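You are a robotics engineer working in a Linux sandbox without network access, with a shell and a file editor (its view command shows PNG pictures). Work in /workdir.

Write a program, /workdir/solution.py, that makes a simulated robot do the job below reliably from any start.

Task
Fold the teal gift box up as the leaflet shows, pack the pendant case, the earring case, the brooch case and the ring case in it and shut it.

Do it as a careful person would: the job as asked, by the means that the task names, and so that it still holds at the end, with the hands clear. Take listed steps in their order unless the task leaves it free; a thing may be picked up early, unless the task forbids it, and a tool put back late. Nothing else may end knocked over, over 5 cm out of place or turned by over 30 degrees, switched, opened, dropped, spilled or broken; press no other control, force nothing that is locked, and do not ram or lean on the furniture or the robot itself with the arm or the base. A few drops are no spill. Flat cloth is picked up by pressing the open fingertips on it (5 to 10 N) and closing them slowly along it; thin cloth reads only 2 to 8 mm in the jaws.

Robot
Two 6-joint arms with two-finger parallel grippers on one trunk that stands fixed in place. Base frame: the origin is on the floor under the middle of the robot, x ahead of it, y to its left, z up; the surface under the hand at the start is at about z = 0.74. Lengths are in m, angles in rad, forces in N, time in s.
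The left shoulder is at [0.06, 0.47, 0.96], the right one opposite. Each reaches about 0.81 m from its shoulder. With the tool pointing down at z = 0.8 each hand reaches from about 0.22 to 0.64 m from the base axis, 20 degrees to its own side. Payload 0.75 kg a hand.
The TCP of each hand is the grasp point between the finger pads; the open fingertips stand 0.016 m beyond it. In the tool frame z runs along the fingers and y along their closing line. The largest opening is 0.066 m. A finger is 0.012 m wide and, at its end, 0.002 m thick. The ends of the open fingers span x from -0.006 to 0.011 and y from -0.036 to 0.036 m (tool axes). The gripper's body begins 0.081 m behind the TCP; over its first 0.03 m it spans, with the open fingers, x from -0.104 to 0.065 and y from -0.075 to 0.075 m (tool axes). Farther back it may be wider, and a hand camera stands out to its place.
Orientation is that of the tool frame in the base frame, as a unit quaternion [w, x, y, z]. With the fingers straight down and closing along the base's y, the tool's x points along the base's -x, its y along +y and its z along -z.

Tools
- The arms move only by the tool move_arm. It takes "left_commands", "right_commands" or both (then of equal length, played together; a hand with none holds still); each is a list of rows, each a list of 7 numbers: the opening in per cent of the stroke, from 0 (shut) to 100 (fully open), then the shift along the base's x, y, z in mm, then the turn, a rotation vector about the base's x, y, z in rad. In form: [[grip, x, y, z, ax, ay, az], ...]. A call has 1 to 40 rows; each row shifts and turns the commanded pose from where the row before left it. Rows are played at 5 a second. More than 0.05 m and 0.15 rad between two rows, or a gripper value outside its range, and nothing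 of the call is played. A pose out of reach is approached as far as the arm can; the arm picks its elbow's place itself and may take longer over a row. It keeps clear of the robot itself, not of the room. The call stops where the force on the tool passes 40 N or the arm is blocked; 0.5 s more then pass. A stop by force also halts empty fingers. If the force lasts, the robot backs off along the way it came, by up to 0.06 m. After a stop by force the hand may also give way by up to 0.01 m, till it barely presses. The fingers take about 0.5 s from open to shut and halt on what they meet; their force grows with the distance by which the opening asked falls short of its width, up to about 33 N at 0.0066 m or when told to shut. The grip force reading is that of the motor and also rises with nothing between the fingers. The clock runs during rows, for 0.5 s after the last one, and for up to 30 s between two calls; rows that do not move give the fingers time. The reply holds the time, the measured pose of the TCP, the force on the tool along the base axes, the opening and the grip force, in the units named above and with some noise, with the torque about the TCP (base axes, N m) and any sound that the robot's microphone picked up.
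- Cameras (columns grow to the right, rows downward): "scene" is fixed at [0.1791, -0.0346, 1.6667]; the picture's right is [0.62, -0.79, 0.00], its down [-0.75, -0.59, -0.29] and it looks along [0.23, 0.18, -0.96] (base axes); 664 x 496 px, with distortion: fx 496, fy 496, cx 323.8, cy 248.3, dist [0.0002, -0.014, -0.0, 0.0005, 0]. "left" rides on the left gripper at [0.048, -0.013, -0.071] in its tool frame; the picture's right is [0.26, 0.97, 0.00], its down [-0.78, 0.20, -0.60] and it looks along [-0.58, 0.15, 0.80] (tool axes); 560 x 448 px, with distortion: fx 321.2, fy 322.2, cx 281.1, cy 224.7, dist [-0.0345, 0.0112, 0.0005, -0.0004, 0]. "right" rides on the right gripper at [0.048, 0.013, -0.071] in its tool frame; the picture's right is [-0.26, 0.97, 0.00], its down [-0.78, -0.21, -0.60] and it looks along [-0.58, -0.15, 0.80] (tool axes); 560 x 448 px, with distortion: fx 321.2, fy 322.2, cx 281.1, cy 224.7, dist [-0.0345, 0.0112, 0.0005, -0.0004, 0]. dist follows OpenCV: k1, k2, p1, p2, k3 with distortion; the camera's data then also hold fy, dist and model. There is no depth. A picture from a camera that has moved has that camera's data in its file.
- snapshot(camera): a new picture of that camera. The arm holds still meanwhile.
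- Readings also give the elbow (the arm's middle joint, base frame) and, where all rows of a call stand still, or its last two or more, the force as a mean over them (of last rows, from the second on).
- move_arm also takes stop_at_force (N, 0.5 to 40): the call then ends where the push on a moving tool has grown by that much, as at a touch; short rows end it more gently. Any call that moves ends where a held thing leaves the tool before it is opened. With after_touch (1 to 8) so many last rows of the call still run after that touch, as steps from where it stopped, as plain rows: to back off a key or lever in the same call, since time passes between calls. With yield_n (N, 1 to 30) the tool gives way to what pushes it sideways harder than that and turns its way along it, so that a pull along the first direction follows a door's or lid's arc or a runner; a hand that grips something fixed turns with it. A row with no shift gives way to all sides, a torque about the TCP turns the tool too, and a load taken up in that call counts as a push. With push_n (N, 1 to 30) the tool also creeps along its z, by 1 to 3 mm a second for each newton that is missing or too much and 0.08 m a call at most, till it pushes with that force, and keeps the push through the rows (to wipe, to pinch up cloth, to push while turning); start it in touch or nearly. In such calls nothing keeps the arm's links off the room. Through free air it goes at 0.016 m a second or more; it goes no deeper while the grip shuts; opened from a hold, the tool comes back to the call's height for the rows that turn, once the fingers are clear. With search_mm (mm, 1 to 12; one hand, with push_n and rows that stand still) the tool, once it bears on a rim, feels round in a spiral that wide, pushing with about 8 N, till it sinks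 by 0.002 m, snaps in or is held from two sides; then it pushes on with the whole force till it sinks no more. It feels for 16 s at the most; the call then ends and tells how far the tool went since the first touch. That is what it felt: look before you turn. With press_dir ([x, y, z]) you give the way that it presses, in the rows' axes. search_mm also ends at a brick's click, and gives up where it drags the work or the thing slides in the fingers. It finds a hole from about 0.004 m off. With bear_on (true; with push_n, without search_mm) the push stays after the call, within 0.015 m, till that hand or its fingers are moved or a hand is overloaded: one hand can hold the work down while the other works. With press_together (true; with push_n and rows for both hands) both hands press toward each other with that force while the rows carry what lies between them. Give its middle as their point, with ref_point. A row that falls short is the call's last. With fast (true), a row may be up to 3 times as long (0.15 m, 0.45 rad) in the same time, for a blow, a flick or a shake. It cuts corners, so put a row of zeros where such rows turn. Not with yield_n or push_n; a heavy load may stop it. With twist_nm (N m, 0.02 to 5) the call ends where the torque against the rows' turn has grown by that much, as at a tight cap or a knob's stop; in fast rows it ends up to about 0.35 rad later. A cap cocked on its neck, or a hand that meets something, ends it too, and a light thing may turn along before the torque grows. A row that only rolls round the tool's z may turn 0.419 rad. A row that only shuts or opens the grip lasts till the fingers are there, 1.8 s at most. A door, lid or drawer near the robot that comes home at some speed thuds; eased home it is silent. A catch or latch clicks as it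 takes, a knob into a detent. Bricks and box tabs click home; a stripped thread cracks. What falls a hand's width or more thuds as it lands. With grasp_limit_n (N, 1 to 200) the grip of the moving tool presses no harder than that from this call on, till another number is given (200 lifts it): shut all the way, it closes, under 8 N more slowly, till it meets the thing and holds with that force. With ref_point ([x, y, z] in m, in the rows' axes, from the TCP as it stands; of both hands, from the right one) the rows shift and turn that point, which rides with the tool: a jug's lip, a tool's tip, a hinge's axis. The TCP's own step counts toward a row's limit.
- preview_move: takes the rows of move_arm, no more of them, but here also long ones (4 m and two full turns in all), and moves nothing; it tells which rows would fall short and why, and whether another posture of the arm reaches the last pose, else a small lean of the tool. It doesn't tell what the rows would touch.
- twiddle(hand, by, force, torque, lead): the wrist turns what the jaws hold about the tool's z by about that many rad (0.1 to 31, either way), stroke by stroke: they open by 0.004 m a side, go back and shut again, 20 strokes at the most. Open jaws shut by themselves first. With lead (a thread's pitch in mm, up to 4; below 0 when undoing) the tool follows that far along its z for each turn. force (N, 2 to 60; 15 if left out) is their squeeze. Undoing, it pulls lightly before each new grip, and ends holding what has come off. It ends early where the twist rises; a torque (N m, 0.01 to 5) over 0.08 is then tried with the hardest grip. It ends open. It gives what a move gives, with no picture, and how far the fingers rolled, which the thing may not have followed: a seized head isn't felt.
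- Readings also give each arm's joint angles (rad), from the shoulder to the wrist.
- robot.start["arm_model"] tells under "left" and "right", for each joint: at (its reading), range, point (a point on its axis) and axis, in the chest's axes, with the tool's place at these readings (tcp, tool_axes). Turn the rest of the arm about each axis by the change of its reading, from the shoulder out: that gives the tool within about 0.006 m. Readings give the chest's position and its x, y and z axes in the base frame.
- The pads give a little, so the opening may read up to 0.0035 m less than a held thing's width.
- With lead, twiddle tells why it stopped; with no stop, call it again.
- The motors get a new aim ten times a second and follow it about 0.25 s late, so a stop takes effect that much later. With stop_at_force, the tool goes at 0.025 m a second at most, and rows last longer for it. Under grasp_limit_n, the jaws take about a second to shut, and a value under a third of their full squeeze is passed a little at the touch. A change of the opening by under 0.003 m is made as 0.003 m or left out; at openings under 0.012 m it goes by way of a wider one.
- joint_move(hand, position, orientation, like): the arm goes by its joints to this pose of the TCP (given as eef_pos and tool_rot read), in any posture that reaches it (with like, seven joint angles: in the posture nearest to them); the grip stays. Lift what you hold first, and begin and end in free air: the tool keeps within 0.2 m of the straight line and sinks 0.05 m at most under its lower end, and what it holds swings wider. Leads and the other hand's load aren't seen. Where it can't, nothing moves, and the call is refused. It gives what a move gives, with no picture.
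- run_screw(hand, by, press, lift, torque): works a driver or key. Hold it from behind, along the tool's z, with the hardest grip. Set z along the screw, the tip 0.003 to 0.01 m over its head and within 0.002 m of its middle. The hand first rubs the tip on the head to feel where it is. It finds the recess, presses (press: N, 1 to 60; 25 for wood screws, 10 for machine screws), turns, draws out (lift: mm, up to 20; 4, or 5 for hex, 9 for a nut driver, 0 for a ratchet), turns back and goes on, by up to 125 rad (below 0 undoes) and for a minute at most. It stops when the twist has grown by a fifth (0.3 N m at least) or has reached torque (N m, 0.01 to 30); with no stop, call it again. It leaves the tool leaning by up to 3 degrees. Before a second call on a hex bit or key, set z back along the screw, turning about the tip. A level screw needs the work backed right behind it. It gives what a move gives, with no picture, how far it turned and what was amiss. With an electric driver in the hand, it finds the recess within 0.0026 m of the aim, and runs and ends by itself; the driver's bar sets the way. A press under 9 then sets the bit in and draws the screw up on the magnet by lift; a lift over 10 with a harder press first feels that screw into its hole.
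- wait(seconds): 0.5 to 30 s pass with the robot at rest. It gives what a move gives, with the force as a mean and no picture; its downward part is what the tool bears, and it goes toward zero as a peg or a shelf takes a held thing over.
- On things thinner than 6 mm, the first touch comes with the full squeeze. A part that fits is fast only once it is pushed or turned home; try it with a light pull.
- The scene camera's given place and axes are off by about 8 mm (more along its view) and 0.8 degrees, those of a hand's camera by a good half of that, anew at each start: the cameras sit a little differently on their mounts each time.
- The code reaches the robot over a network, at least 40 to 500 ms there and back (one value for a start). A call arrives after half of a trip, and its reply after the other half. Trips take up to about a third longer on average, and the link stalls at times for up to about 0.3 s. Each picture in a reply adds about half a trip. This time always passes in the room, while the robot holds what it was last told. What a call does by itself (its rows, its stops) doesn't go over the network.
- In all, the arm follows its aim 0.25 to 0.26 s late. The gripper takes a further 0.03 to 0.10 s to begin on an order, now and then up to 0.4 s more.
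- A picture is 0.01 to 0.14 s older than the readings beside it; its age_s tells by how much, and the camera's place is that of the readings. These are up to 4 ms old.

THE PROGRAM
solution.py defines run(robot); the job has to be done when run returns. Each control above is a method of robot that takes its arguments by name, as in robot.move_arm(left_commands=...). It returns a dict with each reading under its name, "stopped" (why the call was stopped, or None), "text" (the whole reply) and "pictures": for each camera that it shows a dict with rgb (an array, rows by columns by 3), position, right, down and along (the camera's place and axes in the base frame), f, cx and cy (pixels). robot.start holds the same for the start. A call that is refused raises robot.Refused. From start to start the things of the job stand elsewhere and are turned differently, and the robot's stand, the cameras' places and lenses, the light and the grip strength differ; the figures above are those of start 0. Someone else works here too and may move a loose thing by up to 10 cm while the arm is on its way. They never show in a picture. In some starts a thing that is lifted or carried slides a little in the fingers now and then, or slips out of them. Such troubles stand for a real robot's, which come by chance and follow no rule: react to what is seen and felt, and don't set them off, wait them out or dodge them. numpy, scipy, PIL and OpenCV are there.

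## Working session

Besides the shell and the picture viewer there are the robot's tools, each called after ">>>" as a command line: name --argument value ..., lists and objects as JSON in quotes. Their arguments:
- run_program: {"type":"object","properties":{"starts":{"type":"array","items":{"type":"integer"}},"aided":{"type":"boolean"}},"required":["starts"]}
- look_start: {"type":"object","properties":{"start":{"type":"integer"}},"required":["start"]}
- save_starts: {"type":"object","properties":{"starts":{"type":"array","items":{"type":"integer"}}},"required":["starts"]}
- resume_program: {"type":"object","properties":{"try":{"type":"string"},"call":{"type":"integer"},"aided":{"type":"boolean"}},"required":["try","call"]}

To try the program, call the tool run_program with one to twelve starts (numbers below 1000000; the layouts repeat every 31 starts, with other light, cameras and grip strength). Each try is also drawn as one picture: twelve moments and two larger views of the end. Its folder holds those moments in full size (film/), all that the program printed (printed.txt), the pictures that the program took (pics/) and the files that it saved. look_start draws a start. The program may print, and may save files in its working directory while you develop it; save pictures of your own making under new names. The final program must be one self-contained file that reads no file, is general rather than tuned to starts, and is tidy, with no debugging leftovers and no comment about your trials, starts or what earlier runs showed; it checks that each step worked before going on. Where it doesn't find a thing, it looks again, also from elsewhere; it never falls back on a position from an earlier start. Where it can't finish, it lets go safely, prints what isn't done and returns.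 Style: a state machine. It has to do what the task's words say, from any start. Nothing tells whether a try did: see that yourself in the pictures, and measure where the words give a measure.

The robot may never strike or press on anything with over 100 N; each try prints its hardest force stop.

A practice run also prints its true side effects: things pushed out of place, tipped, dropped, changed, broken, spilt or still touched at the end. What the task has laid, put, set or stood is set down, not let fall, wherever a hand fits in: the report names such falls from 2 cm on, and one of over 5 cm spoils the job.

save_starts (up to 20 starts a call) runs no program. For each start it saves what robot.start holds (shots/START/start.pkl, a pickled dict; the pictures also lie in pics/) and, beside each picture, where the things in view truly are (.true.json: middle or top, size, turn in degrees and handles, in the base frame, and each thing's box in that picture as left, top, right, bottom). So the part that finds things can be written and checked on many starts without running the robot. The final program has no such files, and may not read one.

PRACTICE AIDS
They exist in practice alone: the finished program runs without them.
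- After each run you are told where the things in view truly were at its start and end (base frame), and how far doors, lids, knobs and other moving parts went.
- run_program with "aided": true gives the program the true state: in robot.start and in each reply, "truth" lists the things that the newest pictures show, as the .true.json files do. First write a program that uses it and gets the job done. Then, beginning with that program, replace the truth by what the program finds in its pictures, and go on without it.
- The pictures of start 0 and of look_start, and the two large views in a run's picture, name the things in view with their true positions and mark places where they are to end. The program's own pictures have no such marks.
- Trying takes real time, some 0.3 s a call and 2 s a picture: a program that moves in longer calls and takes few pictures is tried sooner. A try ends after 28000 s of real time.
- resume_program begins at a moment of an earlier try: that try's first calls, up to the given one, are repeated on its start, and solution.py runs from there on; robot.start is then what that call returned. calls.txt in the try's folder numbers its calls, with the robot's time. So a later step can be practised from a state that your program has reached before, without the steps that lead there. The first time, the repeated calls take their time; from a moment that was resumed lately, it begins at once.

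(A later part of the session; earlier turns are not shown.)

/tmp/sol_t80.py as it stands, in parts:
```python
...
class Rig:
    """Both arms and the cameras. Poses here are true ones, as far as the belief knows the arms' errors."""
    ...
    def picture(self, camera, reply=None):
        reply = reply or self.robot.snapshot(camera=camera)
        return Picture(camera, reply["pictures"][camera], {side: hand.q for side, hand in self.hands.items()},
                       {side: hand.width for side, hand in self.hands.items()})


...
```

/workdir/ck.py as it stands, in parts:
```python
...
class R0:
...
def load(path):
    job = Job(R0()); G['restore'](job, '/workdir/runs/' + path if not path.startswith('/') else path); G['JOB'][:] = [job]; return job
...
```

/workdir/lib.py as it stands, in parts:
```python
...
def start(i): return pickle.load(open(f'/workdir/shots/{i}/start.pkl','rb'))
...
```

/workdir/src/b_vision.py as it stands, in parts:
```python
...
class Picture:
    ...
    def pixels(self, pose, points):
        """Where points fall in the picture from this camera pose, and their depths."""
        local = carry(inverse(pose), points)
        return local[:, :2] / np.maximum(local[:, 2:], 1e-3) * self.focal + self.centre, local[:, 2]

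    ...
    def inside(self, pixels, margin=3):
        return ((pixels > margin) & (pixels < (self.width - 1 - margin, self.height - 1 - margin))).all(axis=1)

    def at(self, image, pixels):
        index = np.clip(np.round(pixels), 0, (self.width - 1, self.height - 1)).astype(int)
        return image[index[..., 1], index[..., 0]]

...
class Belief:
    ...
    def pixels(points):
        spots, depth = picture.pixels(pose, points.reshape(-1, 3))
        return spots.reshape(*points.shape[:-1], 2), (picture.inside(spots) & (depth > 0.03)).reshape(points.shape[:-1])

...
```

```bash
cd /workdir; cat src/g_steps.py
```

```text
# ---------------------------------------------------------------- folding

HOLD = 15.0                                # how hard the other hand bears on the blank, in N
# How hard a lifting hand bears down, pinches, and pushes toward the hinge, in N.
LIFT_PRESS, LIFT_SQUEEZE, LIFT_THRUST = 22.0, 10.0, 6.0
PITCHES = degrees(0, -15, 15, -30, 30, cost=0.006)
DWELL = 4.0                                # how long a crease is kept bent for it to take its set, in s
CREASED = 30 * DEG                         # the inner wall's crease has been broken if it rests at more than this
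# For each kind of panel: how far it is bent, and the least angle at which it has to rest afterwards.
BENDS = {"side": (149, 75), "ear": (152, 72), "front": (80, 25), "wing": (163, 86), "flap": (112, 42), "back": (91, 18)}


def set_after(angle):
    """The angle that a crease springs back to after it was bent this far."""
    return 0.6 * angle - 4 * DEG


def holding(strokes, xs, ys, z=3, wall=None):
    """The holds on a grid of spots (in mm) that stay clear of the card while these strokes fold it."""
    return holds_on(product(xs, ys, [z]), [key.angles for key in strokes[0].keys], wall) if strokes else []


def holding_sides(strokes, angles):
    """Such holds on the side walls, which an arm reaches from farther off than the floor."""
    holds, leans = [], degrees(0) if is_latched(angles) else degrees(0, 10, best=-10)
    for wall in standing_walls(angles)[:2] if strokes else ():
        card = np.concatenate([card_points(key.angles, set(PANELS) - {wall}) for key in strokes[0].keys])
        clamps = choices(partial(clamp_keys, wall), angles, [wall], u=millimetres(0, -25, 25, -49, 49), lean=leans,
                         pitch=degrees(0, -22, 22, -42, 42, cost=0.001), flip=FLIPS)
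        holds += [hold for hold in clamps if clearance(hold.poses[0], hold.keys[0].opening, card, card) > 4 * MM]
    return holds


def expect(belief, **angles):
    for name, angle in angles.items():
        belief.guess(name, angle, 8 * DEG)


def lifting(crease, angles):
    flat = [name for name in PANELS if angles.get(name, 0.0) < 7 * DEG]
    shift = 35 if kind_of(crease) == "side" else 15
    strokes = choices(partial(lift_keys, crease), angles, flat, u=millimetres(0, -shift, shift),
                      pitch=degrees(0, -15, 15, -30, 30, cost=0.01), flip=FLIPS)
    return Task(f"lift the {crease}", [crease], strokes, [], lift)


def level(rig, side, stroke):
    """Rock the standing hand till its weight is just passing to the outer finger. Returns the keys with that tilt."""
    hand, flip = rig.hands[side], stroke.make.args[-1]
    tilt, step, bore = 0.0, 1.2 * DEG, set()
    while step > 0.4 * DEG and abs(tilt) < 5 * DEG:
        rig.bear(side, LIFT_PRESS)
        finger = INNER if flip * rig.pose(side)[:3, 0] @ hand.torque > 0.05 else OUTER
        bore.add(finger)
        step /= len(bore)
        tilt += finger * step
        keys = stroke.make(rig.belief.angles(), tilt - 0.15 * DEG)
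        follow(rig, side, pushing(keys[2:3], hand.push), 0.025)
    return keys


def lift(rig, plan):
    side, hand, crease = plan.side, rig.hands[plan.side], plan.task.creases[0]
    make_way(rig, side, rig.belief.box() @ plan.stroke.poses[0])
    keys = reach_for(rig, side, plan.stroke)
    follow(rig, side, keys[1:2])
    rig.settle(side)
    follow(rig, side, keys[2:3] + pushing(keys[2:3], -0.8 * LIFT_PRESS * EZ), 0.025)
    keys = level(rig, side, plan.stroke)
    rig.bear(side, LIFT_PRESS)
    follow(rig, side, pushing(keys[3:4], hand.push), 0.025)
    if rig.grip(side, 0.0, grasp_limit_n=LIFT_SQUEEZE) > keys[3].opening - 0.012:
        push = np.clip(hand.push[2], -LIFT_PRESS - 6, -LIFT_PRESS + 1) * EZ - LIFT_THRUST * fold_frame(crease, {})[:3, 0]
        follow(rig, side, pushing(shut_on(keys[3:-2]), push), 0.03)
    rig.grip(side, hand.width + 3.5 * MM, grasp_limit_n=200)
    follow(rig, side, keys[-2:], 0.04)
    rig.belief.disturb(6 * MM)
    expect(rig.belief, **{crease: 15 * DEG})


def sweeping(creases, angles):
    crease, kind = creases[0], kind_of(creases[0])
    shift, away = 30 if kind in ("side", "front") else 15, np.sign(PANELS[crease].axis[1])
    strokes = choices(partial(sweep_keys, creases, BENDS[kind][0] * DEG), angles, creases,
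                      u=millimetres(0, -shift, shift), lean=degrees(22, 32, best=28), pitch=PITCHES, flip=FLIPS)
    spots = {"side": (away * np.array([58, 25]), (0, -42, 42, -85, 85)), "front": ((0, -40, 40), (0, 40)),
             "wing": (away * np.array([50, 10]), (150, 180, 210)), "flap": ((0, -30, 30), (120, 140))}[kind]
    holds = holding(strokes, *spots) + (holding_sides(strokes, angles) if kind == "front" else [])
    return Task(f"fold the {crease} up", list(creases[::2]), strokes, [holds], sweep)


def sweep(rig, plan):
    side, crease = plan.side, plan.task.creases[0]
    press(rig, OTHER[side], plan.holds[0], HOLD)
    keys = reach_for(rig, side, plan.stroke)
    rest = set_after(keys[-1].angles[crease])
    follow(rig, side, [keys[1]._replace(pose=shifted(keys[1].pose, 5 * MM * EZ))])
    rig.settle(side)
    follow_held(rig, side, keys[1:], 0.04)
    rig.wait(DWELL)
    follow_held(rig, side, pushing([key for key in keys[:1:-1] if key.angles[crease] > rest - 15 * DEG], NO_PUSH), 0.06)
    rig.back_off(side, 0.045)
    unpress(rig, OTHER[side])
    expect(rig.belief, **{crease: rest})
    for name in borne_by([crease]):
        rig.belief.loosen(name, 5 * DEG)


def twisting(ear, angles):
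    strokes = choices(partial(ear_keys, ear, BENDS["ear"][0] * DEG), angles, [ear, PANELS[ear].parent],
                      pitch=degrees(0, -15, 15), flip=FLIPS)
    holds = holding(strokes, (0, -62, 62), (-135, -88, 0, 88, 130)) + holding_sides(strokes, angles)
    return Task(f"fold the {ear} in", [ear], strokes, [holds], partial(bend, 12.0, HOLD, DWELL))


def righting(wall, angles):
    strokes = choices(partial(wall_keys, wall), angles, [wall], u=millimetres(0, -20, 20),
                      pitch=degrees(0, -25, 25, -45, 45), flip=FLIPS)
    return Task(f"stand the {wall} upright", [wall], strokes, [], partial(bend, 18.0, 0.0, DWELL))


def crimping(angles):
    strokes = choices(crimp_keys, angles, ROLL, u=millimetres(0, -30, 30), pitch=PITCHES, flip=FLIPS)
    return Task("crease the inner wall", ["inner", "front"], strokes, [], partial(bend, 200.0, 0.0, DWELL))


def raising(angles):
    wings = ["left wing", "right wing"]
    strokes = choices(back_keys, angles, wings, wing=dict.fromkeys(wings, 0.0), along=millimetres(155, 170, best=170),
                      lean=degrees(0, 15), share={0.3: 0.05, 0.5: 0.0}, flip=FLIPS)
    holds = holding(strokes, (0, -55, 55), RIM[1:2], RIM[2], "front")
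    for hold in holds:                         # held by its front rim alone, the box may tip
        hold.cost += 0.2
    holds += holding(strokes, (0, -45, 45), [-28]) + holding_sides(strokes, angles)
    return Task("raise the back wall", ["back", "lid"], strokes, [holds], partial(bend, 8.0, 25.0, 0.5))


def bend(squeeze, force, dwell, rig, plan):
    """Take a panel by its faces, carry it through the stroke and back to where its crease will rest, and let go."""
    side, crease = plan.side, plan.task.creases[0]
    if plan.holds:
        press(rig, OTHER[side], plan.holds[0], force)
    else:
        make_way(rig, side, rig.belief.box() @ plan.stroke.poses[0])
    keys = reach_for(rig, side, plan.stroke)
    turning = np.argmax([key.angles[crease] for key in keys]) + 1
    follow(rig, side, keys[:2])
    if rig.grip(side, 0.0, grasp_limit_n=squeeze) > 7 * MM:
        raise Trouble(f"the fingers did not close on the {crease}")
    follow(rig, side, shut_on(keys[2:turning]), 0.06)
    rig.wait(dwell)
    follow(rig, side, shut_on(keys[turning:]), 0.08)
    rig.grip(side, keys[0].opening, grasp_limit_n=200)
    rig.back_off(side, 0.04)
    if plan.holds:
        unpress(rig, OTHER[side])
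    rig.belief.disturb(3 * MM)
    expect(rig.belief, **{name: keys[-1].angles[name] for name in plan.task.creases})


def rolling(angles):
    ears = ["left front ear", "right front ear"]
    strokes = choices(roll_keys, angles, [*ROLL, *ears], u=millimetres(0, -15, 15, -30, 30, -45, 45, cost=0.002),
                      lean=degrees(32, best=32), pitch=PITCHES, flip=FLIPS)
    on_top = holds_on(product((-68, 68), [-60], [46.5]), [strokes[0].keys[-1].angles], "front") if strokes else []
    holds = holding(strokes, (0, -25, 25), [48]) + holding_sides(strokes, angles)
    return Task("fold the inner wall down", ["front", "inner"], strokes, [holds, on_top], roll)


def roll(rig, plan):
    """Roll the front over its ears, pinch it and latch it; if it does not latch, let it unroll gently."""
    side, other, belief = plan.side, OTHER[plan.side], rig.belief
    press(rig, other, plan.holds[0], 18.0)
    keys = reach_for(rig, side, plan.stroke)
    follow_held(rig, side, keys[1:7], 0.04)
    follow_held(rig, side, keys[7:], 0.012)
    if pinch(rig, side) and latch(rig, side, plan.holds[1]):
        rig.grip(side, FORK)
        rig.back_off(side, 0.05)
        belief.lock_front()
    else:
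        if not rig.holder:
            press(rig, other, plan.holds[0], 18.0, look=False)
        follow(rig, side, pushing(keys[::-1], NO_PUSH), 0.06)
        expect(belief, front=46 * DEG, top=18 * DEG, inner=56 * DEG)
    unpress(rig, other)
    belief.disturb(5 * MM)


def pinch(rig, side):
    """Squeeze the rolled wall flat; each time the fingers ease off they sink to a better hold.

    Returns whether they have come to the width of both walls and an ear.
    """
    width = rig.grip(side, 0.0)
    for _ in range(4):
        rig.grip(side, width + 5 * MM)
        width = rig.grip(side, 0.0)
        if width < 10 * MM:
            break
    return 7 * MM < width < 10 * MM


def latch(rig, side, hold):
    """The other hand presses on the wall top while this one pinches by fits. Returns whether the tabs clicked home."""
    other, rig.sounds = OTHER[side], ""
    expect(rig.belief, front=SQUARE, top=58 * DEG, inner=122 * DEG)
    unpress(rig, other)
    press(rig, other, hold, 24.0, look=False)
    for force in (24, 24, 27, 27, 30, 30, 30):
        rig.bear(other, force)
        rig.grip(side, 13 * MM)
        rig.grip(side, 0.0)
        if rig.sounds.count("click") >= 2:
            return True
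    unpress(rig, other)
    return False


def step_for(crease, angles):
    """What has to be done next to a crease, as a maker of that task; None if it is folded."""
    kind, angle = kind_of(crease), angles[crease]
    creases = ROLL if kind == "front" else (crease,)
    raised = sum(angles[name] for name in creases)
    if kind == "front" and angles["inner"] > CREASED and raised > 65 * DEG:
        return None if is_latched(angles) else partial(rolling, angles)
    if angle >= BENDS[kind][1] * DEG:
        return partial(crimping, angles) if kind == "front" else None
    if kind == "side" and any(angles[ear] > 30 * DEG for ear in borne_by([crease])[1:]):
        return None if is_latched(angles) else partial(righting, crease, angles)
    if kind == "ear":
        return partial(twisting, crease, angles)
    if kind == "back":
        return partial(raising, angles)
    return partial(lifting, creases[-1], angles) if raised < 6 * DEG else partial(sweeping, creases, angles)


FOLDS = [("left side", "right side"), ("left front ear", "right front ear", "left back ear", "right back ear"),
         ("front",), ("left wing", "right wing", "flap"), ("back",)]


def folding_steps(angles):
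    """The steps that are open in the first stage of the folding that is not done."""
    for stage in FOLDS:
        steps = [step for step in (step_for(crease, angles) for crease in stage) if step]
        if steps:
            return steps
    return []


# ---------------------------------------------------------------- packing

AHEAD = np.array([0.4, -0.12])             # where to look for a case first when none has been seen


def spot_cases(rig, picture, names, reach=0.14, least=0.8, near=None):
    """Look for cases near a point, or where they were last seen, and note where they are. Returns those found.

    A case that is right where it is expected need only show with the least score.
    """
    belief, room, found = rig.belief, rig.room, []
    for name in names:
        last = place_of(belief.box() @ belief.packed[name]) if name in belief.packed else room.cases.get(name)
        expected = last if near is None else near
        place, score = find_case(belief, picture, name, *((AHEAD, 0.36) if expected is None else (expected, reach)))
        moved = np.linalg.norm(place[:2] - expected[:2]) if score and expected is not None else np.inf
        if score > np.interp(moved, (0.006, 0.025), (least, 0.88)):
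            period = SQUARE if CASES[name][0] == CASES[name][1] else np.pi
            place[2] -= 0 if last is None else period * np.round((place[2] - last[2]) / period)
            in_box = inverse(belief.box()) @ placed(place)
            belief.packed.pop(name, None)
            if lies_inside(name, in_box):
                belief.packed[name] = in_box
            else:
                room.cases[name] = place
            found.append(name)
        elif score > 0.3:
            room.hints[name].append((score, place))
    room.measure()
    return found


def locate(rig, name):
    """Find a case: from above for a first try, else with the hands' cameras at one likely spot after another."""
    room, visited = rig.room, []
    loose = [other for other in CASES if other not in rig.belief.packed]
    room.hints.clear()
    if name in spot_cases(rig, overlook(rig), loose) and not rig.tried[f"pack the {name}"]:
        return
    for _ in range(8):
        hints = [place for _, place in sorted(room.hints[name], key=lambda hint: -hint[0])[:2]]
        spots = [room.cases.get(name), *hints, *room.cases.values(), AHEAD, rig.belief["place"],
                 *(AHEAD + 0.15 * radial(angle)[:2] for angle in np.arange(4) * SQUARE)]
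        near = max((spot[:2] for spot in spots if spot is not None),
                   key=lambda spot: min([0.03] + [np.linalg.norm(spot - other) for other in visited]))
        visited.append(near)
        for picture in islice(views_of(rig, np.r_[near, TABLE_Z + CASE_TOP], ("right", "left"), (0, 25)), 2):
            spot_cases(rig, picture, [other for other in loose if other not in (name, *room.cases)])
            if spot_cases(rig, picture, [name], 0.2, 0.66, near):
                return
    raise Trouble(f"the {name} is not to be seen")


class Transfer(Stroke):
    """One way to pack a case: how the fingers come down round it, how they hold it, and where it goes."""

    def __init__(self, pick, grasp, slot, *how):
        super().__init__(partial(setting_keys, slot, grasp), *how)
        self.pick, self.grasp, self.slot = pick, grasp, slot


def free_slots(name, packed):
    """The frames for a case in the free quarters of the box: near its middle, but clear of these points."""
    half, slots = CASES[name], []
    shifts = np.array(list(product((0, 4, 8, 12, 16), (0, 2, 4)))) * MM
    for quarter in product((-1, 1), repeat=2):
        spots = INSIDE_MIDDLE + quarter * (shifts + (half[0] + 7 * MM, 23.5 * MM))
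        gaps = (abs(packed[:, :2] - spots[:, None]) - half).max(axis=2)
        beside = np.where(packed[:, 1] * quarter[1] > 0.01, gaps, np.inf).min(axis=1, initial=0.014)
        gaps = gaps.min(axis=1, initial=7 * MM)
        merit = np.where(abs(spots[:, 0]) + half[0] < INSIDE[0] - 7 * MM, gaps + beside - 0.2 * shifts.sum(axis=1), -1)
        if gaps[merit.argmax()] > 2 * MM:
            slots += [frame(turn(yaw * EZ), (*spots[merit.argmax()], 0))
                      for yaw in np.arange(0, 4, 1 if half[0] == half[1] else 2) * SQUARE]
    return slots


def packing(rig, name):
    belief, angles, case = rig.belief, rig.belief.angles(), placed(rig.room.cases[name])
    packed = np.reshape([case_points(other, at) for other, at in belief.packed.items()], (-1, 3))
    in_box, slots = np.r_[card_points(angles, CREASES), packed], free_slots(name, packed)
    around = np.concatenate([carry(belief.box(), in_box)] + [
        case_points(other, placed(at)) for other, at in rig.room.cases.items() if other not in (name, *belief.packed)])
    strokes = []
    pitches, skews = degrees(0, -15, 15, -28, 28, -40, 40), degrees(0, -22, 22, cost=0.01)
    for axis, pitch, skew, flip in product((0, 1), pitches, skews, FLIPS):
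        grasp = grasp_key(name, axis, pitch, flip)
        needed = grasp.opening / np.cos(skew) + 0.015 * abs(np.tan(skew))
        pick = Key(frame(turn(skew * EZ)) @ grasp.pose, min(needed + 7 * MM, STROKE))
        pose = case @ pick.pose
        sides = [side for side in SIDES if rig.hands[side].chain.room(rig.solve(side, pose)) > 0.1]
        if (sides and needed < STROKE and rig.room.hand_fits(hand_corners(pose, 0)[:8 * len(PALM)])
                and clearance(pose, pick.opening, around, around) > 0):
            strokes += [Transfer(pick, grasp, slot, angles, pitches[pitch] + skews[skew], sides) for slot in slots
                        if clearance(slot @ grasp.pose, grasp.opening, in_box, in_box) > -0.5 * MM]
    return Task(f"pack the {name}", [], strokes, [], partial(pack, name))


def pack(name, rig, plan):
    side, belief, before = plan.side, rig.belief, rig.room.cases[name]
    pick, grasp = plan.stroke.pick, plan.stroke.grasp

    def over_case(height):
        return rig.within_reach(side, shifted(placed(rig.room.cases[name]) @ pick.pose, height * EZ))

    park(rig, OTHER[side])
    rig.travel(side, over_case(0.06), STROKE)
    if not spot_cases(rig, rig.picture(side), [name], 0.02, 0.42) or abs(rig.room.cases[name][2] - before[2]) > 0.3:
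        raise Trouble(f"the {name} has moved")
    rig.move(side, Key(over_case(0.022), pick.opening))
    rig.settle(side)
    rig.move(side, over_case(0), speed=0.04)
    if rig.pose(side)[2, 3] > rig.aim(side)[2, 3] + 7 * MM:
        rig.move(side, over_case(0.04))
        raise Trouble(f"the fingers came down on the {name}")
    if abs(rig.grip(side, 0.0) - grasp.opening + 7.5 * MM) > 4.5 * MM:
        raise Trouble(f"the fingers missed the {name}")
    try:
        keys, belief.loaded = shut_on(plan.stroke.keys), side
        rig.travel(side, rig.within_reach(side, belief.box() @ keys[0].pose), margin=0.018)
        confirm(rig, side)
        follow(rig, side, keys[:1])
        rig.settle(side)
        follow(rig, side, keys[1:] + [keys[-1]._replace(push=-3 * EZ)], 0.04)
    except Trouble:
        if rig.hands[side].width > grasp.opening / 2:
            rig.travel(side, over_case(0), margin=0.018)
        raise
    finally:
        belief.loaded = None
    rig.move(side, Key(rig.aim(side), 0.0))
    rig.grip(side, grasp.opening)
    follow(rig, side, plan.stroke.keys[::-1])
    belief.packed[name] = plan.stroke.slot
    check_packed(rig, side, list(CASES)[::-1] if len(belief.packed) == len(CASES) else [name])


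def check_packed(rig, side, names):
    """See these cases in the box; one that does not show there counts as loose again."""
    belief = rig.belief
    while names:
        name = names[0]
        for picture in views_of(rig, (belief.box() @ belief.packed[name])[:3, 3], (side, OTHER[side]), (0, 25)):
            found = spot_cases(rig, picture, names, 0.03, 0.55) if take_in(belief, picture) is not None else []
            names = [other for other in names if other not in found]
            if name in found:
                break
        else:
            del belief.packed[names.pop(0)]


# ---------------------------------------------------------------- shutting

def shutting(angles):
    strokes = choices(lid_keys, angles, COVER, u=millimetres(0), lean=degrees(28, best=28), pitch=PITCHES, flip=FLIPS)
    fronts = choices(front_keys, angles, PANELS, u=millimetres(0), lean=degrees(38, 46, best=40), pitch=PITCHES,
                     flip=FLIPS)
    return Task("shut the lid", ["lid", "back", "flap"], strokes, [fronts], shut)


def shut(rig, plan):
    """One hand brings the lid over; the other holds the box meanwhile, then folds the flap in behind the front wall."""
    belief, side, front, hold = rig.belief, plan.side, OTHER[plan.side], plan.holds[0]
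    press(rig, front, hold, 22.0)
    keys = plan.stroke.make(belief.angles())[:-1]
    rig.travel(side, belief.box() @ keys[0].pose, keys[0].opening)
    follow(rig, side, keys[1:-2])
    follow(rig, front, [Key(shifted(hold.poses[0], np.array(way) * MM), 0.0) for way in (0, (0, -8, 8), (0, -40, 35))])
    follow(rig, side, keys[-2:], 0.04)
    box, last = belief.box(), keys[-1]

    def felt():
        """The lid's angle, by where the finger on it has got to."""
        finger = TIP + INNER * plan.stroke.make.args[-1] * last.opening / 2 * EY
        now, meant = (carry(inverse(box @ fold_frame("lid", last.angles)) @ pose, finger)
                      for pose in (rig.pose(side), box @ last.pose))
        return last.angles["lid"] + np.arctan2(now[1], now[0]) - np.arctan2(meant[1], meant[0])

    for name, angle, spread in (("back", SQUARE, 1), ("lid", felt(), 3), ("flap", belief.angle("flap"), 4),
                                ("left back ear", SQUARE, 1), ("right back ear", SQUARE, 1)):
        belief.guess(name, angle, spread * DEG)
    belief.disturb(4 * MM)
    take_in(belief, rig.picture(front), searches=[(0.0, 0.0)])
    angles = belief.angles()
    back, lid, flap, bias = *(angles[name] for name in COVER), angles["lid"] - felt()

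    def on_flap(lid_angle, flap_angle):
        return tuck_keys([(back, lid_angle, flap_angle)], *hold.make.args, angles)[0]

    def on_lid(angle, down, forward):
        key = lowered(last, angle + last.angles["lid"] - lid, np.array([0, -forward, -down]))
        return Key(box @ key.pose, key.opening, box[:3, :3] @ key.push)

    def together(key, angle, down):
        rig.move_both({front: on_box(rig, [key]), side: [on_lid(angle, down, key.push[1])]}, 0.025)

    key, out = on_flap(lid, flap), panel_frames(np.eye(4), angles)["flap"][:3, :3] @ -EZ
    follow(rig, front, [Key(shifted(key.pose, way), 0.0) for way in (0.012 * out - 0.02 * EY, 0.006 * out)], 0.06)
    rig.settle(front)
    for i, stage in enumerate(np.linspace((lid, flap), (lid + 3 * DEG, 115 * DEG), 6)):
        key = on_flap(*stage)
        together(key, *((lid, 4) if i < 2 else (lid - 1.5 * DEG, 0)))
    drop = carry(key.pose, TIP)[2] - 48 * MM
    key = key._replace(pose=shifted(key.pose, (0, -0.15 * drop, -drop)), push=key.push - 1.5 * EZ)
    together(key, lid + 0.4 * DEG * drop / MM - 2 * DEG, 0)
    for force in (6, 10, 14):
        together(key, 80 * DEG, force)
        if felt() + bias > 73 * DEG:
            break
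    together(Key(shifted(key.pose, (0, -0.014, 0.003)), 0.0), 81 * DEG, 8)
    follow(rig, front, [Key(shifted(key.pose, (0, -0.05, 0.035)), 0.0)])
    expect(belief, back=88 * DEG, lid=93 * DEG, flap=87 * DEG)
    rig.lid_pressed = not rig.move(side, on_lid(88 * DEG, 12, 3), on_lid(93 * DEG, 15, 3), speed=0.02)
    rig.move(side, rig.aim(side), shifted(rig.aim(side), box[:3, :3] @ (0, 0.003, 0.008)), speed=0.02)
    rig.back_off(side, 0.05)
    belief.disturb(4 * MM)


def seating(angles):
    spots = [carry(panel_frames(np.eye(4), angles)["lid"], (x * MM, 0.205, 0)) / MM for x in (0, -30, 30)]
    return Task("press the lid home", ["lid", "back", "flap"], holds_on(spots, [angles]), [], seat)


def seat(rig, plan):
    """Press on a lid whose flap is in, and follow it down."""
    key = plan.stroke.keys[0]
    press(rig, plan.side, plan.stroke, 5.0)
    follow(rig, plan.side, [Key(shifted(key.pose, (0.044 - carry(key.pose, TIP)[2]) * EZ), 0.0, -10 * EZ)], 0.02)
    rig.lid_pressed = True
    unpress(rig, plan.side)
    expect(rig.belief, lid=93 * DEG)


def is_down(angles):
    """Whether the lid is so far down that its flap is behind the front wall."""
    return angles["back"] > 80 * DEG and angles["back"] + angles["lid"] > 168 * DEG
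```

```bash
cd /workdir; sed -n '357,446p' runs/087_start59/log.txt | cut -c1-200 | grep -v "look . ok" ; grep -n "def lies_inside" -A8 src/*.py; grep -n "^INSIDE" src/*.py
```

```text
572 == choose t=1344 cpu=214 wall=06:57:00
574  case s pend 1.00 [ 611.5 -149.4   93.5] ([0.609, -0.148, 0.752], 93.0, 0)
574  case s earr 0.91 [613.  -66.5  83.4] ([0.611, -0.066, 0.752], 83.0, 0)
574  case s broo 1.00 [ 531.9 -146.9   86.4] ([0.529, -0.146, 0.752], 86.0, 0)
574  case s ring 0.97 [531.4 -66.3  97.9] ([0.531, -0.064, 0.752], 97.0, 0)
574 PLAN 0s pack the pendant case right 0.14 [] []  
576  case r pend 0.71 [ 610.9 -151.4   92.2] ([0.609, -0.148, 0.752], 93.0, 0)
582   grip  r [342 202  16] miss [-1.2  4.   3.4] F [ 1 -3  2] w 52.1 | T 326 126 741 y-74 t0 
586   f [] r [ 33 -24  60] miss [-0.6 -2.3 -2.6] F [ 2 -1  1] w 52.1 | T 326 126 741 y-74 t0 
590   f [] r [ 33 -20  14] miss [-1.   1.3  1.7] F [ 6 -4  9] w 52.1 | T 326 126 741 y-74 t0 
592   grip  r [ 34 -21  10] miss [ 0.3  0.5 -2.7] F [ 1 -1  2] w 60.1 | T 326 126 741 y-74 t0 
593   f [] r [ 34 -21  60] miss [-0.   0.2 -2.7] F [ 1 -1 -3] w 60.1 | T 326 126 741 y-74 t0 
595  case r pend 0.82 [313.5  87.5 106.7] ([0.312, 0.089, 0.751], 106.0, 0)
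595 == choose t=1380 cpu=215 wall=06:57:36
597  case s earr 0.95 [613.1 -66.8  83.6] ([0.611, -0.066, 0.752], 83.0, 0)
597  case s broo 1.00 [ 532.1 -147.3   86.4] ([0.529, -0.146, 0.752], 86.0, 0)
597  case s ring 0.97 [531.7 -66.7  97.6] ([0.531, -0.064, 0.752], 97.0, 0)
597 PLAN 0s pack the earring case right -0.12 [] [] 2 [298.2  94.9 -94.1]
598 PLAN 0s pack the earring case right -0.12 [] [] 2 [298.2  94.8 -94.1]
601   f [] l [-85  -1  23] miss [ 1.9 -0.7  1.1] F [1 1 2] w 30.0 | T 326 126 741 y-74 t0 
602   grip 15 l [-85  -1  21] miss [ 1.2 -1.1 -0.2] F [ 0 -1  1] w 2.0 | T 327 125 742 y-74 t0 
604   grip 200 l [-61  -5  23] miss [-0.7  0.9  0.6] F [0 0 0] w 30.4 | T 300 97 741 y-93 t0 
607 == choose t=1401 cpu=218 wall=06:58:00
609  case s earr 0.94 [613.2 -66.6  83.4] ([0.611, -0.066, 0.752], 83.0, 0)
609  case s broo 1.00 [ 532.2 -146.9   86. ] ([0.529, -0.146, 0.752], 86.0, 0)
609  case s ring 0.97 [531.7 -66.5  98.1] ([0.531, -0.064, 0.752], 97.0, 0)
609 PLAN 0s pack the earring case right -0.07 [] []  
611  case r earr 0.61 [613.  -68.6  83.9] ([0.611, -0.066, 0.752], 83.0, 0)
617   grip  r [146 319  14] miss [-1.  -0.4  1.2] F [ 3 -6  3] w 35.6 | T 300 97 741 y-93 t0 
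619  look r FAIL 0/1 B 302 96 y-93.1   | T 300 97 741 y-93 t0  
621  look r FAIL 2/9 B 302 96 y-93.1   | T 300 97 741 y-93 t0  
624   f [] r [-30  25  60] miss [-0.2  0.3 -3.7] F [ 3 -1  0] w 35.6 | T 300 97 741 y-93 t0 
628   f [] r [-32  25  13] miss [-1.7  0.1 -0.5] F [ 7 -5  7] w 35.6 | T 301 100 741 y-93 t0 
630   grip  r [-32  26  12] miss [-1.5  0.5 -1.1] F [ 2 -1  2] w 42.6 | T 301 100 741 y-93 t0 
631   f [] r [-32  25  64] miss [-1.3 -0.4  0.4] F [-7  3 -3] w 42.6 | T 301 100 741 y-93 t0 
633  case r earr 1.00 [329.5 126.9  89.8] ([0.327, 0.128, 0.751], 90.0, 0)
633 == choose t=1440 cpu=219 wall=06:58:44
635  case s broo 1.00 [ 532.5 -147.1   86.2] ([0.529, -0.146, 0.752], 86.0, 0)
635  case s ring 0.96 [531.8 -66.4  97.9] ([0.531, -0.064, 0.752], 97.0, 0)
635 PLAN 0s pack the brooch case right 0.25 [] []  
637  case r broo 1.00 [ 529.8 -148.2   86.2] ([0.529, -0.146, 0.752], 86.0, 0)
643   grip  r [233 240  10] miss [-0.2  0.  -1. ] F [ 2 -4  2] w 35.0 | T 301 100 741 y-93 t0 
645  look r FAIL 0/3 B 304 99 y-93.3   | T 301 100 741 y-93 t0  
647  look r FAIL 5/15 B 304 99 y-93.3   | T 301 100 741 y-93 t0  
650   f [] r [34 21 54] miss [-1.2 -3.7 -7.4] F [ 0  0 -2] w 35.0 | T 301 100 741 y-93 t0 
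654   f [] r [39 26  9] miss [ 4.   0.7 -2.7] F [0 0 9] w 35.0 | T 301 100 741 y-93 t0 
656   grip  r [40 26  6] miss [ 4.9  0.9 -5.5] F [ 2 -1  4] w 41.9 | T 304 99 741 y-92 t0 
657   f [] r [33 30 66] miss [-2.5  4.5  4.5] F [-1  1 -3] w 41.9 | T 304 99 741 y-92 t0 
659  case r broo 1.00 [328.5  56.6  88.5] ([0.327, 0.058, 0.751], 87.0, 0)
659 == choose t=1481 cpu=221 wall=06:59:28
661  case s ring 0.95 [532.7 -66.4 100.3] ([0.531, -0.064, 0.752], 97.0, 0)
661 PLAN 1s pack the ring case right 0.21 [] [] 5 [335.5  23.  -52.3]
662 PLAN 1s pack the ring case right 0.21 [] [] 5 [335.5  23.  -52.3]
665   f [] l [-84  -1  23] miss [ 2.4 -0.9  1.1] F [1 2 2] w 31.0 | T 304 99 741 y-92 t0 
666   grip 15 l [-86  -2  20] miss [ 1.2 -1.7 -1.3] F [1 1 6] w 2.3 | T 304 98 741 y-92 t0 
668   grip 200 l [  5 -22  23] miss [-2.4  0.2  0.8] F [-2 -1 -1] w 30.0 | T 336 27 741 y-52 t0 
671 == choose t=1504 cpu=223 wall=06:59:54
673  case s ring 0.97 [532.5 -67.4  97.4] ([0.531, -0.064, 0.752], 97.0, 0)
673 PLAN 0s pack the ring case right 0.35 [] []  
675  case r ring 0.99 [531.7 -67.3   7.2] ([0.531, -0.064, 0.752], 97.0, 0)
681   grip  r [196  98   9] miss [ 3.2 -0.8 -2.6] F [ 0 -3  3] w 35.0 | T 336 27 741 y-52 t0 
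683  look r FAIL 19/30 B 337 25 y-52.4   | T 336 27 741 y-52 t0  
687   f [] r [-32 -21  56] miss [-2.7  0.5 -5.5] F [-4  7 -2] w 35.0 | T 336 27 741 y-52 t0 
691   f [] r [-28 -24   8] miss [ 1.  -2.4 -3.3] F [-1  0  2] w 35.0 | T 336 27 741 y-52 t0 
693   grip  r [-28 -26   6] miss [ 1.2 -4.3 -5.6] F [-2  2  2] w 41.9 | T 338 23 741 y-51 t0 
694   f [] r [-31 -21  65] miss [-1.7  0.7  3.3] F [ 1  0 -3] w 41.9 | T 338 23 741 y-51 t0 
696  case r ring 1.00 [301.9  28.9 127. ] ([0.299, 0.032, 0.751], 128.0, 0)
696  case r broo 0.79 [374.8   8.2  41.8] ([0.381, 0.009, 0.751], 128.0, 0)
696  case r earr 0.75 [340.1  60.4 132.3] ([0.337, 0.063, 0.751], 131.0, 0)
696  case r pend 0.52 [336.5 -18.9 125. ] ([0.333, -0.017, 0.751], 123.0, 0)
src/a_geom.py:347:def lies_inside(name, pose):
src/a_geom.py-348-    """Whether a case with this frame in the box frame is within the box's free space."""
src/a_geom.py-349-    return (abs(case_points(name, pose)[:, :2] - INSIDE_MIDDLE) < INSIDE).all()
src/a_geom.py:337:INSIDE = np.array([75, 54]) * MM           # half the space that the shut lid's wings and flap leave free
src/a_geom.py:338:INSIDE_MIDDLE = np.array([0, 1.6]) * MM
```

```bash
cd /workdir; cat > t81.py <<'E'
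import sys,pickle,numpy as np
for run in sys.argv[1:]:
    C=pickle.load(open('runs/'+run+'/calls.pkl','rb')); T={}; last={}
    for n,name,kw,rep in C:
        t=rep.get('truth'); t=t['things'] if isinstance(t,dict) else t or []
        now={x['name']:x for x in t}
        if 'teal gift box' not in now: continue
        b=now['teal gift box']; a=np.radians(b['yaw']); R=np.array([[np.cos(a),np.sin(a)],[-np.sin(a),np.cos(a)]])
        for k,x in now.items():
            if k.endswith(' case'):
                p=R@(np.array(x['centre'][:2])-b['centre'][:2])*1000
                if abs(p[0])<90 and abs(p[1])<70 and x['centre'][2]<0.76:
                    if k not in last or np.linalg.norm(p-last[k])>3:
                        print(run,n,k,p.round(0),round((x['yaw']-b['yaw'])%180),round(x['centre'][2]*1000)); last[k]=p
E
python3 t81.py 087_start59 087_start66 087_start48
```

```text
087_start59 590 pendant case [ 32. -24.] 0 752
087_start59 628 earring case [-29.  24.] 3 752
087_start59 654 brooch case [40. 26.] 179 751
087_start59 656 pendant case [ 29. -29.] 174 751
087_start59 691 ring case [-29. -26.] 179 752
087_start59 785 ring case [-32. -24.] 178 752
087_start59 789 brooch case [38. 23.] 178 751
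087_start59 800 pendant case [ 21. -34.] 175 747
087_start59 800 earring case [-38.  20.] 2 739
087_start59 800 brooch case [23. 18.] 179 758
087_start59 800 ring case [-34. -28.] 178 730
087_start59 808 brooch case [20. 17.] 178 759
087_start59 856 pendant case [ 18. -36.] 174 744
087_start59 856 earring case [-42.  18.] 2 735
087_start59 857 ring case [-36. -31.] 178 724
087_start59 861 brooch case [18. 15.] 179 757
087_start66 621 pendant case [-30.  27.] 0 752
087_start66 647 earring case [31. 23.] 0 751
087_start66 672 brooch case [ 33. -19.] 0 751
087_start66 726 ring case [-26. -24.] 90 755
087_start48 601 pendant case [ 35. -24.] 0 752
087_start48 639 earring case [-28. -19.] 1 751
087_start48 661 brooch case [28. 33.] 179 752
087_start48 733 ring case [-32.  27.] 179 752
087_start48 760 pendant case [ 38. -24.] 1 752
087_start48 766 earring case [-27. -22.] 1 751
```

```bash
cd /workdir; cat > t82.py <<'E'
from ck import *
import json
tiles=[]
for s in range(31):
    st=lib.start(s); r=R0(); r.start=st; rig=Rig(r)
    xs,ys=np.meshgrid(np.arange(0.50,0.10,-0.002),np.arange(0.5,-0.3,-0.004),indexing='ij')
    P=np.c_[xs.ravel(),ys.ravel(),np.full(xs.size,0.74)]
    p=rig.picture('scene',st); px,d=p.pixels(p.given,P); ok=p.inside(px)&(d>0)
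    im=np.where(ok[:,None],p.at(p.rgb,px),0).reshape(*xs.shape,3).astype(np.uint8).copy()
    for x in (0.15,0.2,0.25,0.3): cv2.line(im,(0,int((0.5-x)/0.002)),(14,int((0.5-x)/0.002)),(255,0,0),1); cv2.line(im,(186,int((0.5-x)/0.002)),(200,int((0.5-x)/0.002)),(255,0,0),1)
    cv2.putText(im,str(s),(2,14),0,0.5,(255,255,0),1); tiles.append(im)
tiles+= [tiles[0]*0]*(35-len(tiles))
cv2.imwrite('v1.png',np.vstack([np.hstack(tiles[i:i+7]) for i in range(0,35,7)])[...,::-1])
E
python3 t82.py; sed -n 1,75p src/b_vision.py
```

```text
# ---------------------------------------------------------------- pictures

class Picture:
    """A picture with the lens distortion taken out, and the arm's joints when it was taken."""

    def __init__(self, camera, data, joints, openings):
        self.camera, self.joints, self.openings = camera, joints, openings
        self.focal = np.array([data["f"], data.get("fy", data["f"])])
        self.centre = np.array([data["cx"], data["cy"]])
        axes = Rotation.from_matrix(np.array([data["right"], data["down"], data["along"]], float).T)
        self.given = frame(axes.as_matrix(), data["position"])
        lens = np.array([[self.focal[0], 0, self.centre[0]], [0, self.focal[1], self.centre[1]], [0, 0, 1]])
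        self.height, self.width = data["rgb"].shape[:2]
        maps = cv2.initUndistortRectifyMap(lens, np.array(data.get("dist", np.zeros(5)), float), None, lens,
                                           (self.width, self.height), cv2.CV_32FC1)
        rgb = cv2.remap(np.asarray(data["rgb"], np.float32), *maps, cv2.INTER_LINEAR, borderMode=cv2.BORDER_REPLICATE)
        self.rgb = cv2.GaussianBlur(rgb, (0, 0), 0.7)
        red, green, blue = np.moveaxis(self.rgb, 2, 0)
        self.teal = green - 1.1 * red - np.maximum(0, blue - 1.15 * green)
        self.is_teal = (green > 1.45 * red + 4) & (green > 0.78 * blue) & (blue > 0.6 * green)
        share = self.teal / (green + 8)
        self.level, usual = np.median(np.c_[self.teal[self.is_teal], share[self.is_teal]].tolist() or [(30, 0.6)], axis=0)
        self.evidence = np.where(self.is_teal, np.clip(4 * share / usual - 2.4, -1, 1), -1)

    def pixels(self, pose, points):
        """Where points fall in the picture from this camera pose, and their depths."""
        local = carry(inverse(pose), points)
        return local[:, :2] / np.maximum(local[:, 2:], 1e-3) * self.focal + self.centre, local[:, 2]

    def rays(self, pose, pixels):
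        """Directions through pixels, scaled to a depth of one."""
        return np.c_[(pixels - self.centre) / self.focal, np.ones(len(pixels))] @ pose[:3, :3].T

    def inside(self, pixels, margin=3):
        return ((pixels > margin) & (pixels < (self.width - 1 - margin, self.height - 1 - margin))).all(axis=1)

    def at(self, image, pixels):
        index = np.clip(np.round(pixels), 0, (self.width - 1, self.height - 1)).astype(int)
        return image[index[..., 1], index[..., 0]]

    def slopes(self, pose, points, across):
        """How far each point's pixel moves along `across` per metre that the point moves."""
        local = carry(inverse(pose), points)
        weighed = across * self.focal / local[:, 2:]
        return np.c_[weighed, -(weighed * local[:, :2]).sum(axis=1) / local[:, 2]] @ pose[:3, :3].T

    def falling_edges(self, image, pixels, across, reach, least):
        """Where the image falls most steeply along `across`, near each pixel, and if it does at all."""
        steps = np.arange(-np.ceil(reach.max()) - 1.5, np.ceil(reach.max()) + 1.6, 0.5)
        spots = pixels[:, None] + steps[None, :, None] * across[:, None]
        profile = map_coordinates(image, [spots[..., 1], spots[..., 0]], order=1, mode="nearest")
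        fall, steps = profile[:, :-4] - profile[:, 4:], steps[2:-2]
        peak = (fall[:, 1:-1] >= fall[:, :-2]) & (fall[:, 1:-1] > fall[:, 2:])
        off = abs(steps[1:-1]) / reach[:, None]
        merit = np.where(peak & (off <= 1), np.sqrt(np.maximum(fall[:, 1:-1], 0)) * (1 - 0.6 * off), 0)
        best, row = merit.argmax(axis=1) + 1, np.arange(len(pixels))
        before, top, after = fall[row, best - 1], fall[row, best], fall[row, best + 1]
        offset = steps[best] + 0.25 * np.clip((before - after) / np.minimum(before - 2 * top + after, -1e-3), -1, 1)
        return offset, (merit.max(axis=1) > 0) & (top > least)


# ---------------------------------------------------------------- what is believed of the world

class Belief:
    """A joint estimate of the arms' and cameras' errors and of the box's place and creases."""

    MOUNT = np.array([0.003, 0.003, 0.007] + [0.006] * 3)
    SCENE = np.array([0.01] * 3 + [0.015] * 3)
    COARSE = 6                                 # pixels to one cell of a silhouette
    FARTHEST = {"back": 96, "front": 66, "inner": 81}      # the most that these creases rest at unlatched, in degrees
    JITTER = np.array([0.0002] * 3 + [0.001] * 3)
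    # Lines on a fingertip's outline: a point, a direction, a length and the way into the finger.
    TIP_LINES = [((1.0, -0.05, 16.0), (1, 0.006, 0), 6, (0, 0.7, -0.7)),
```

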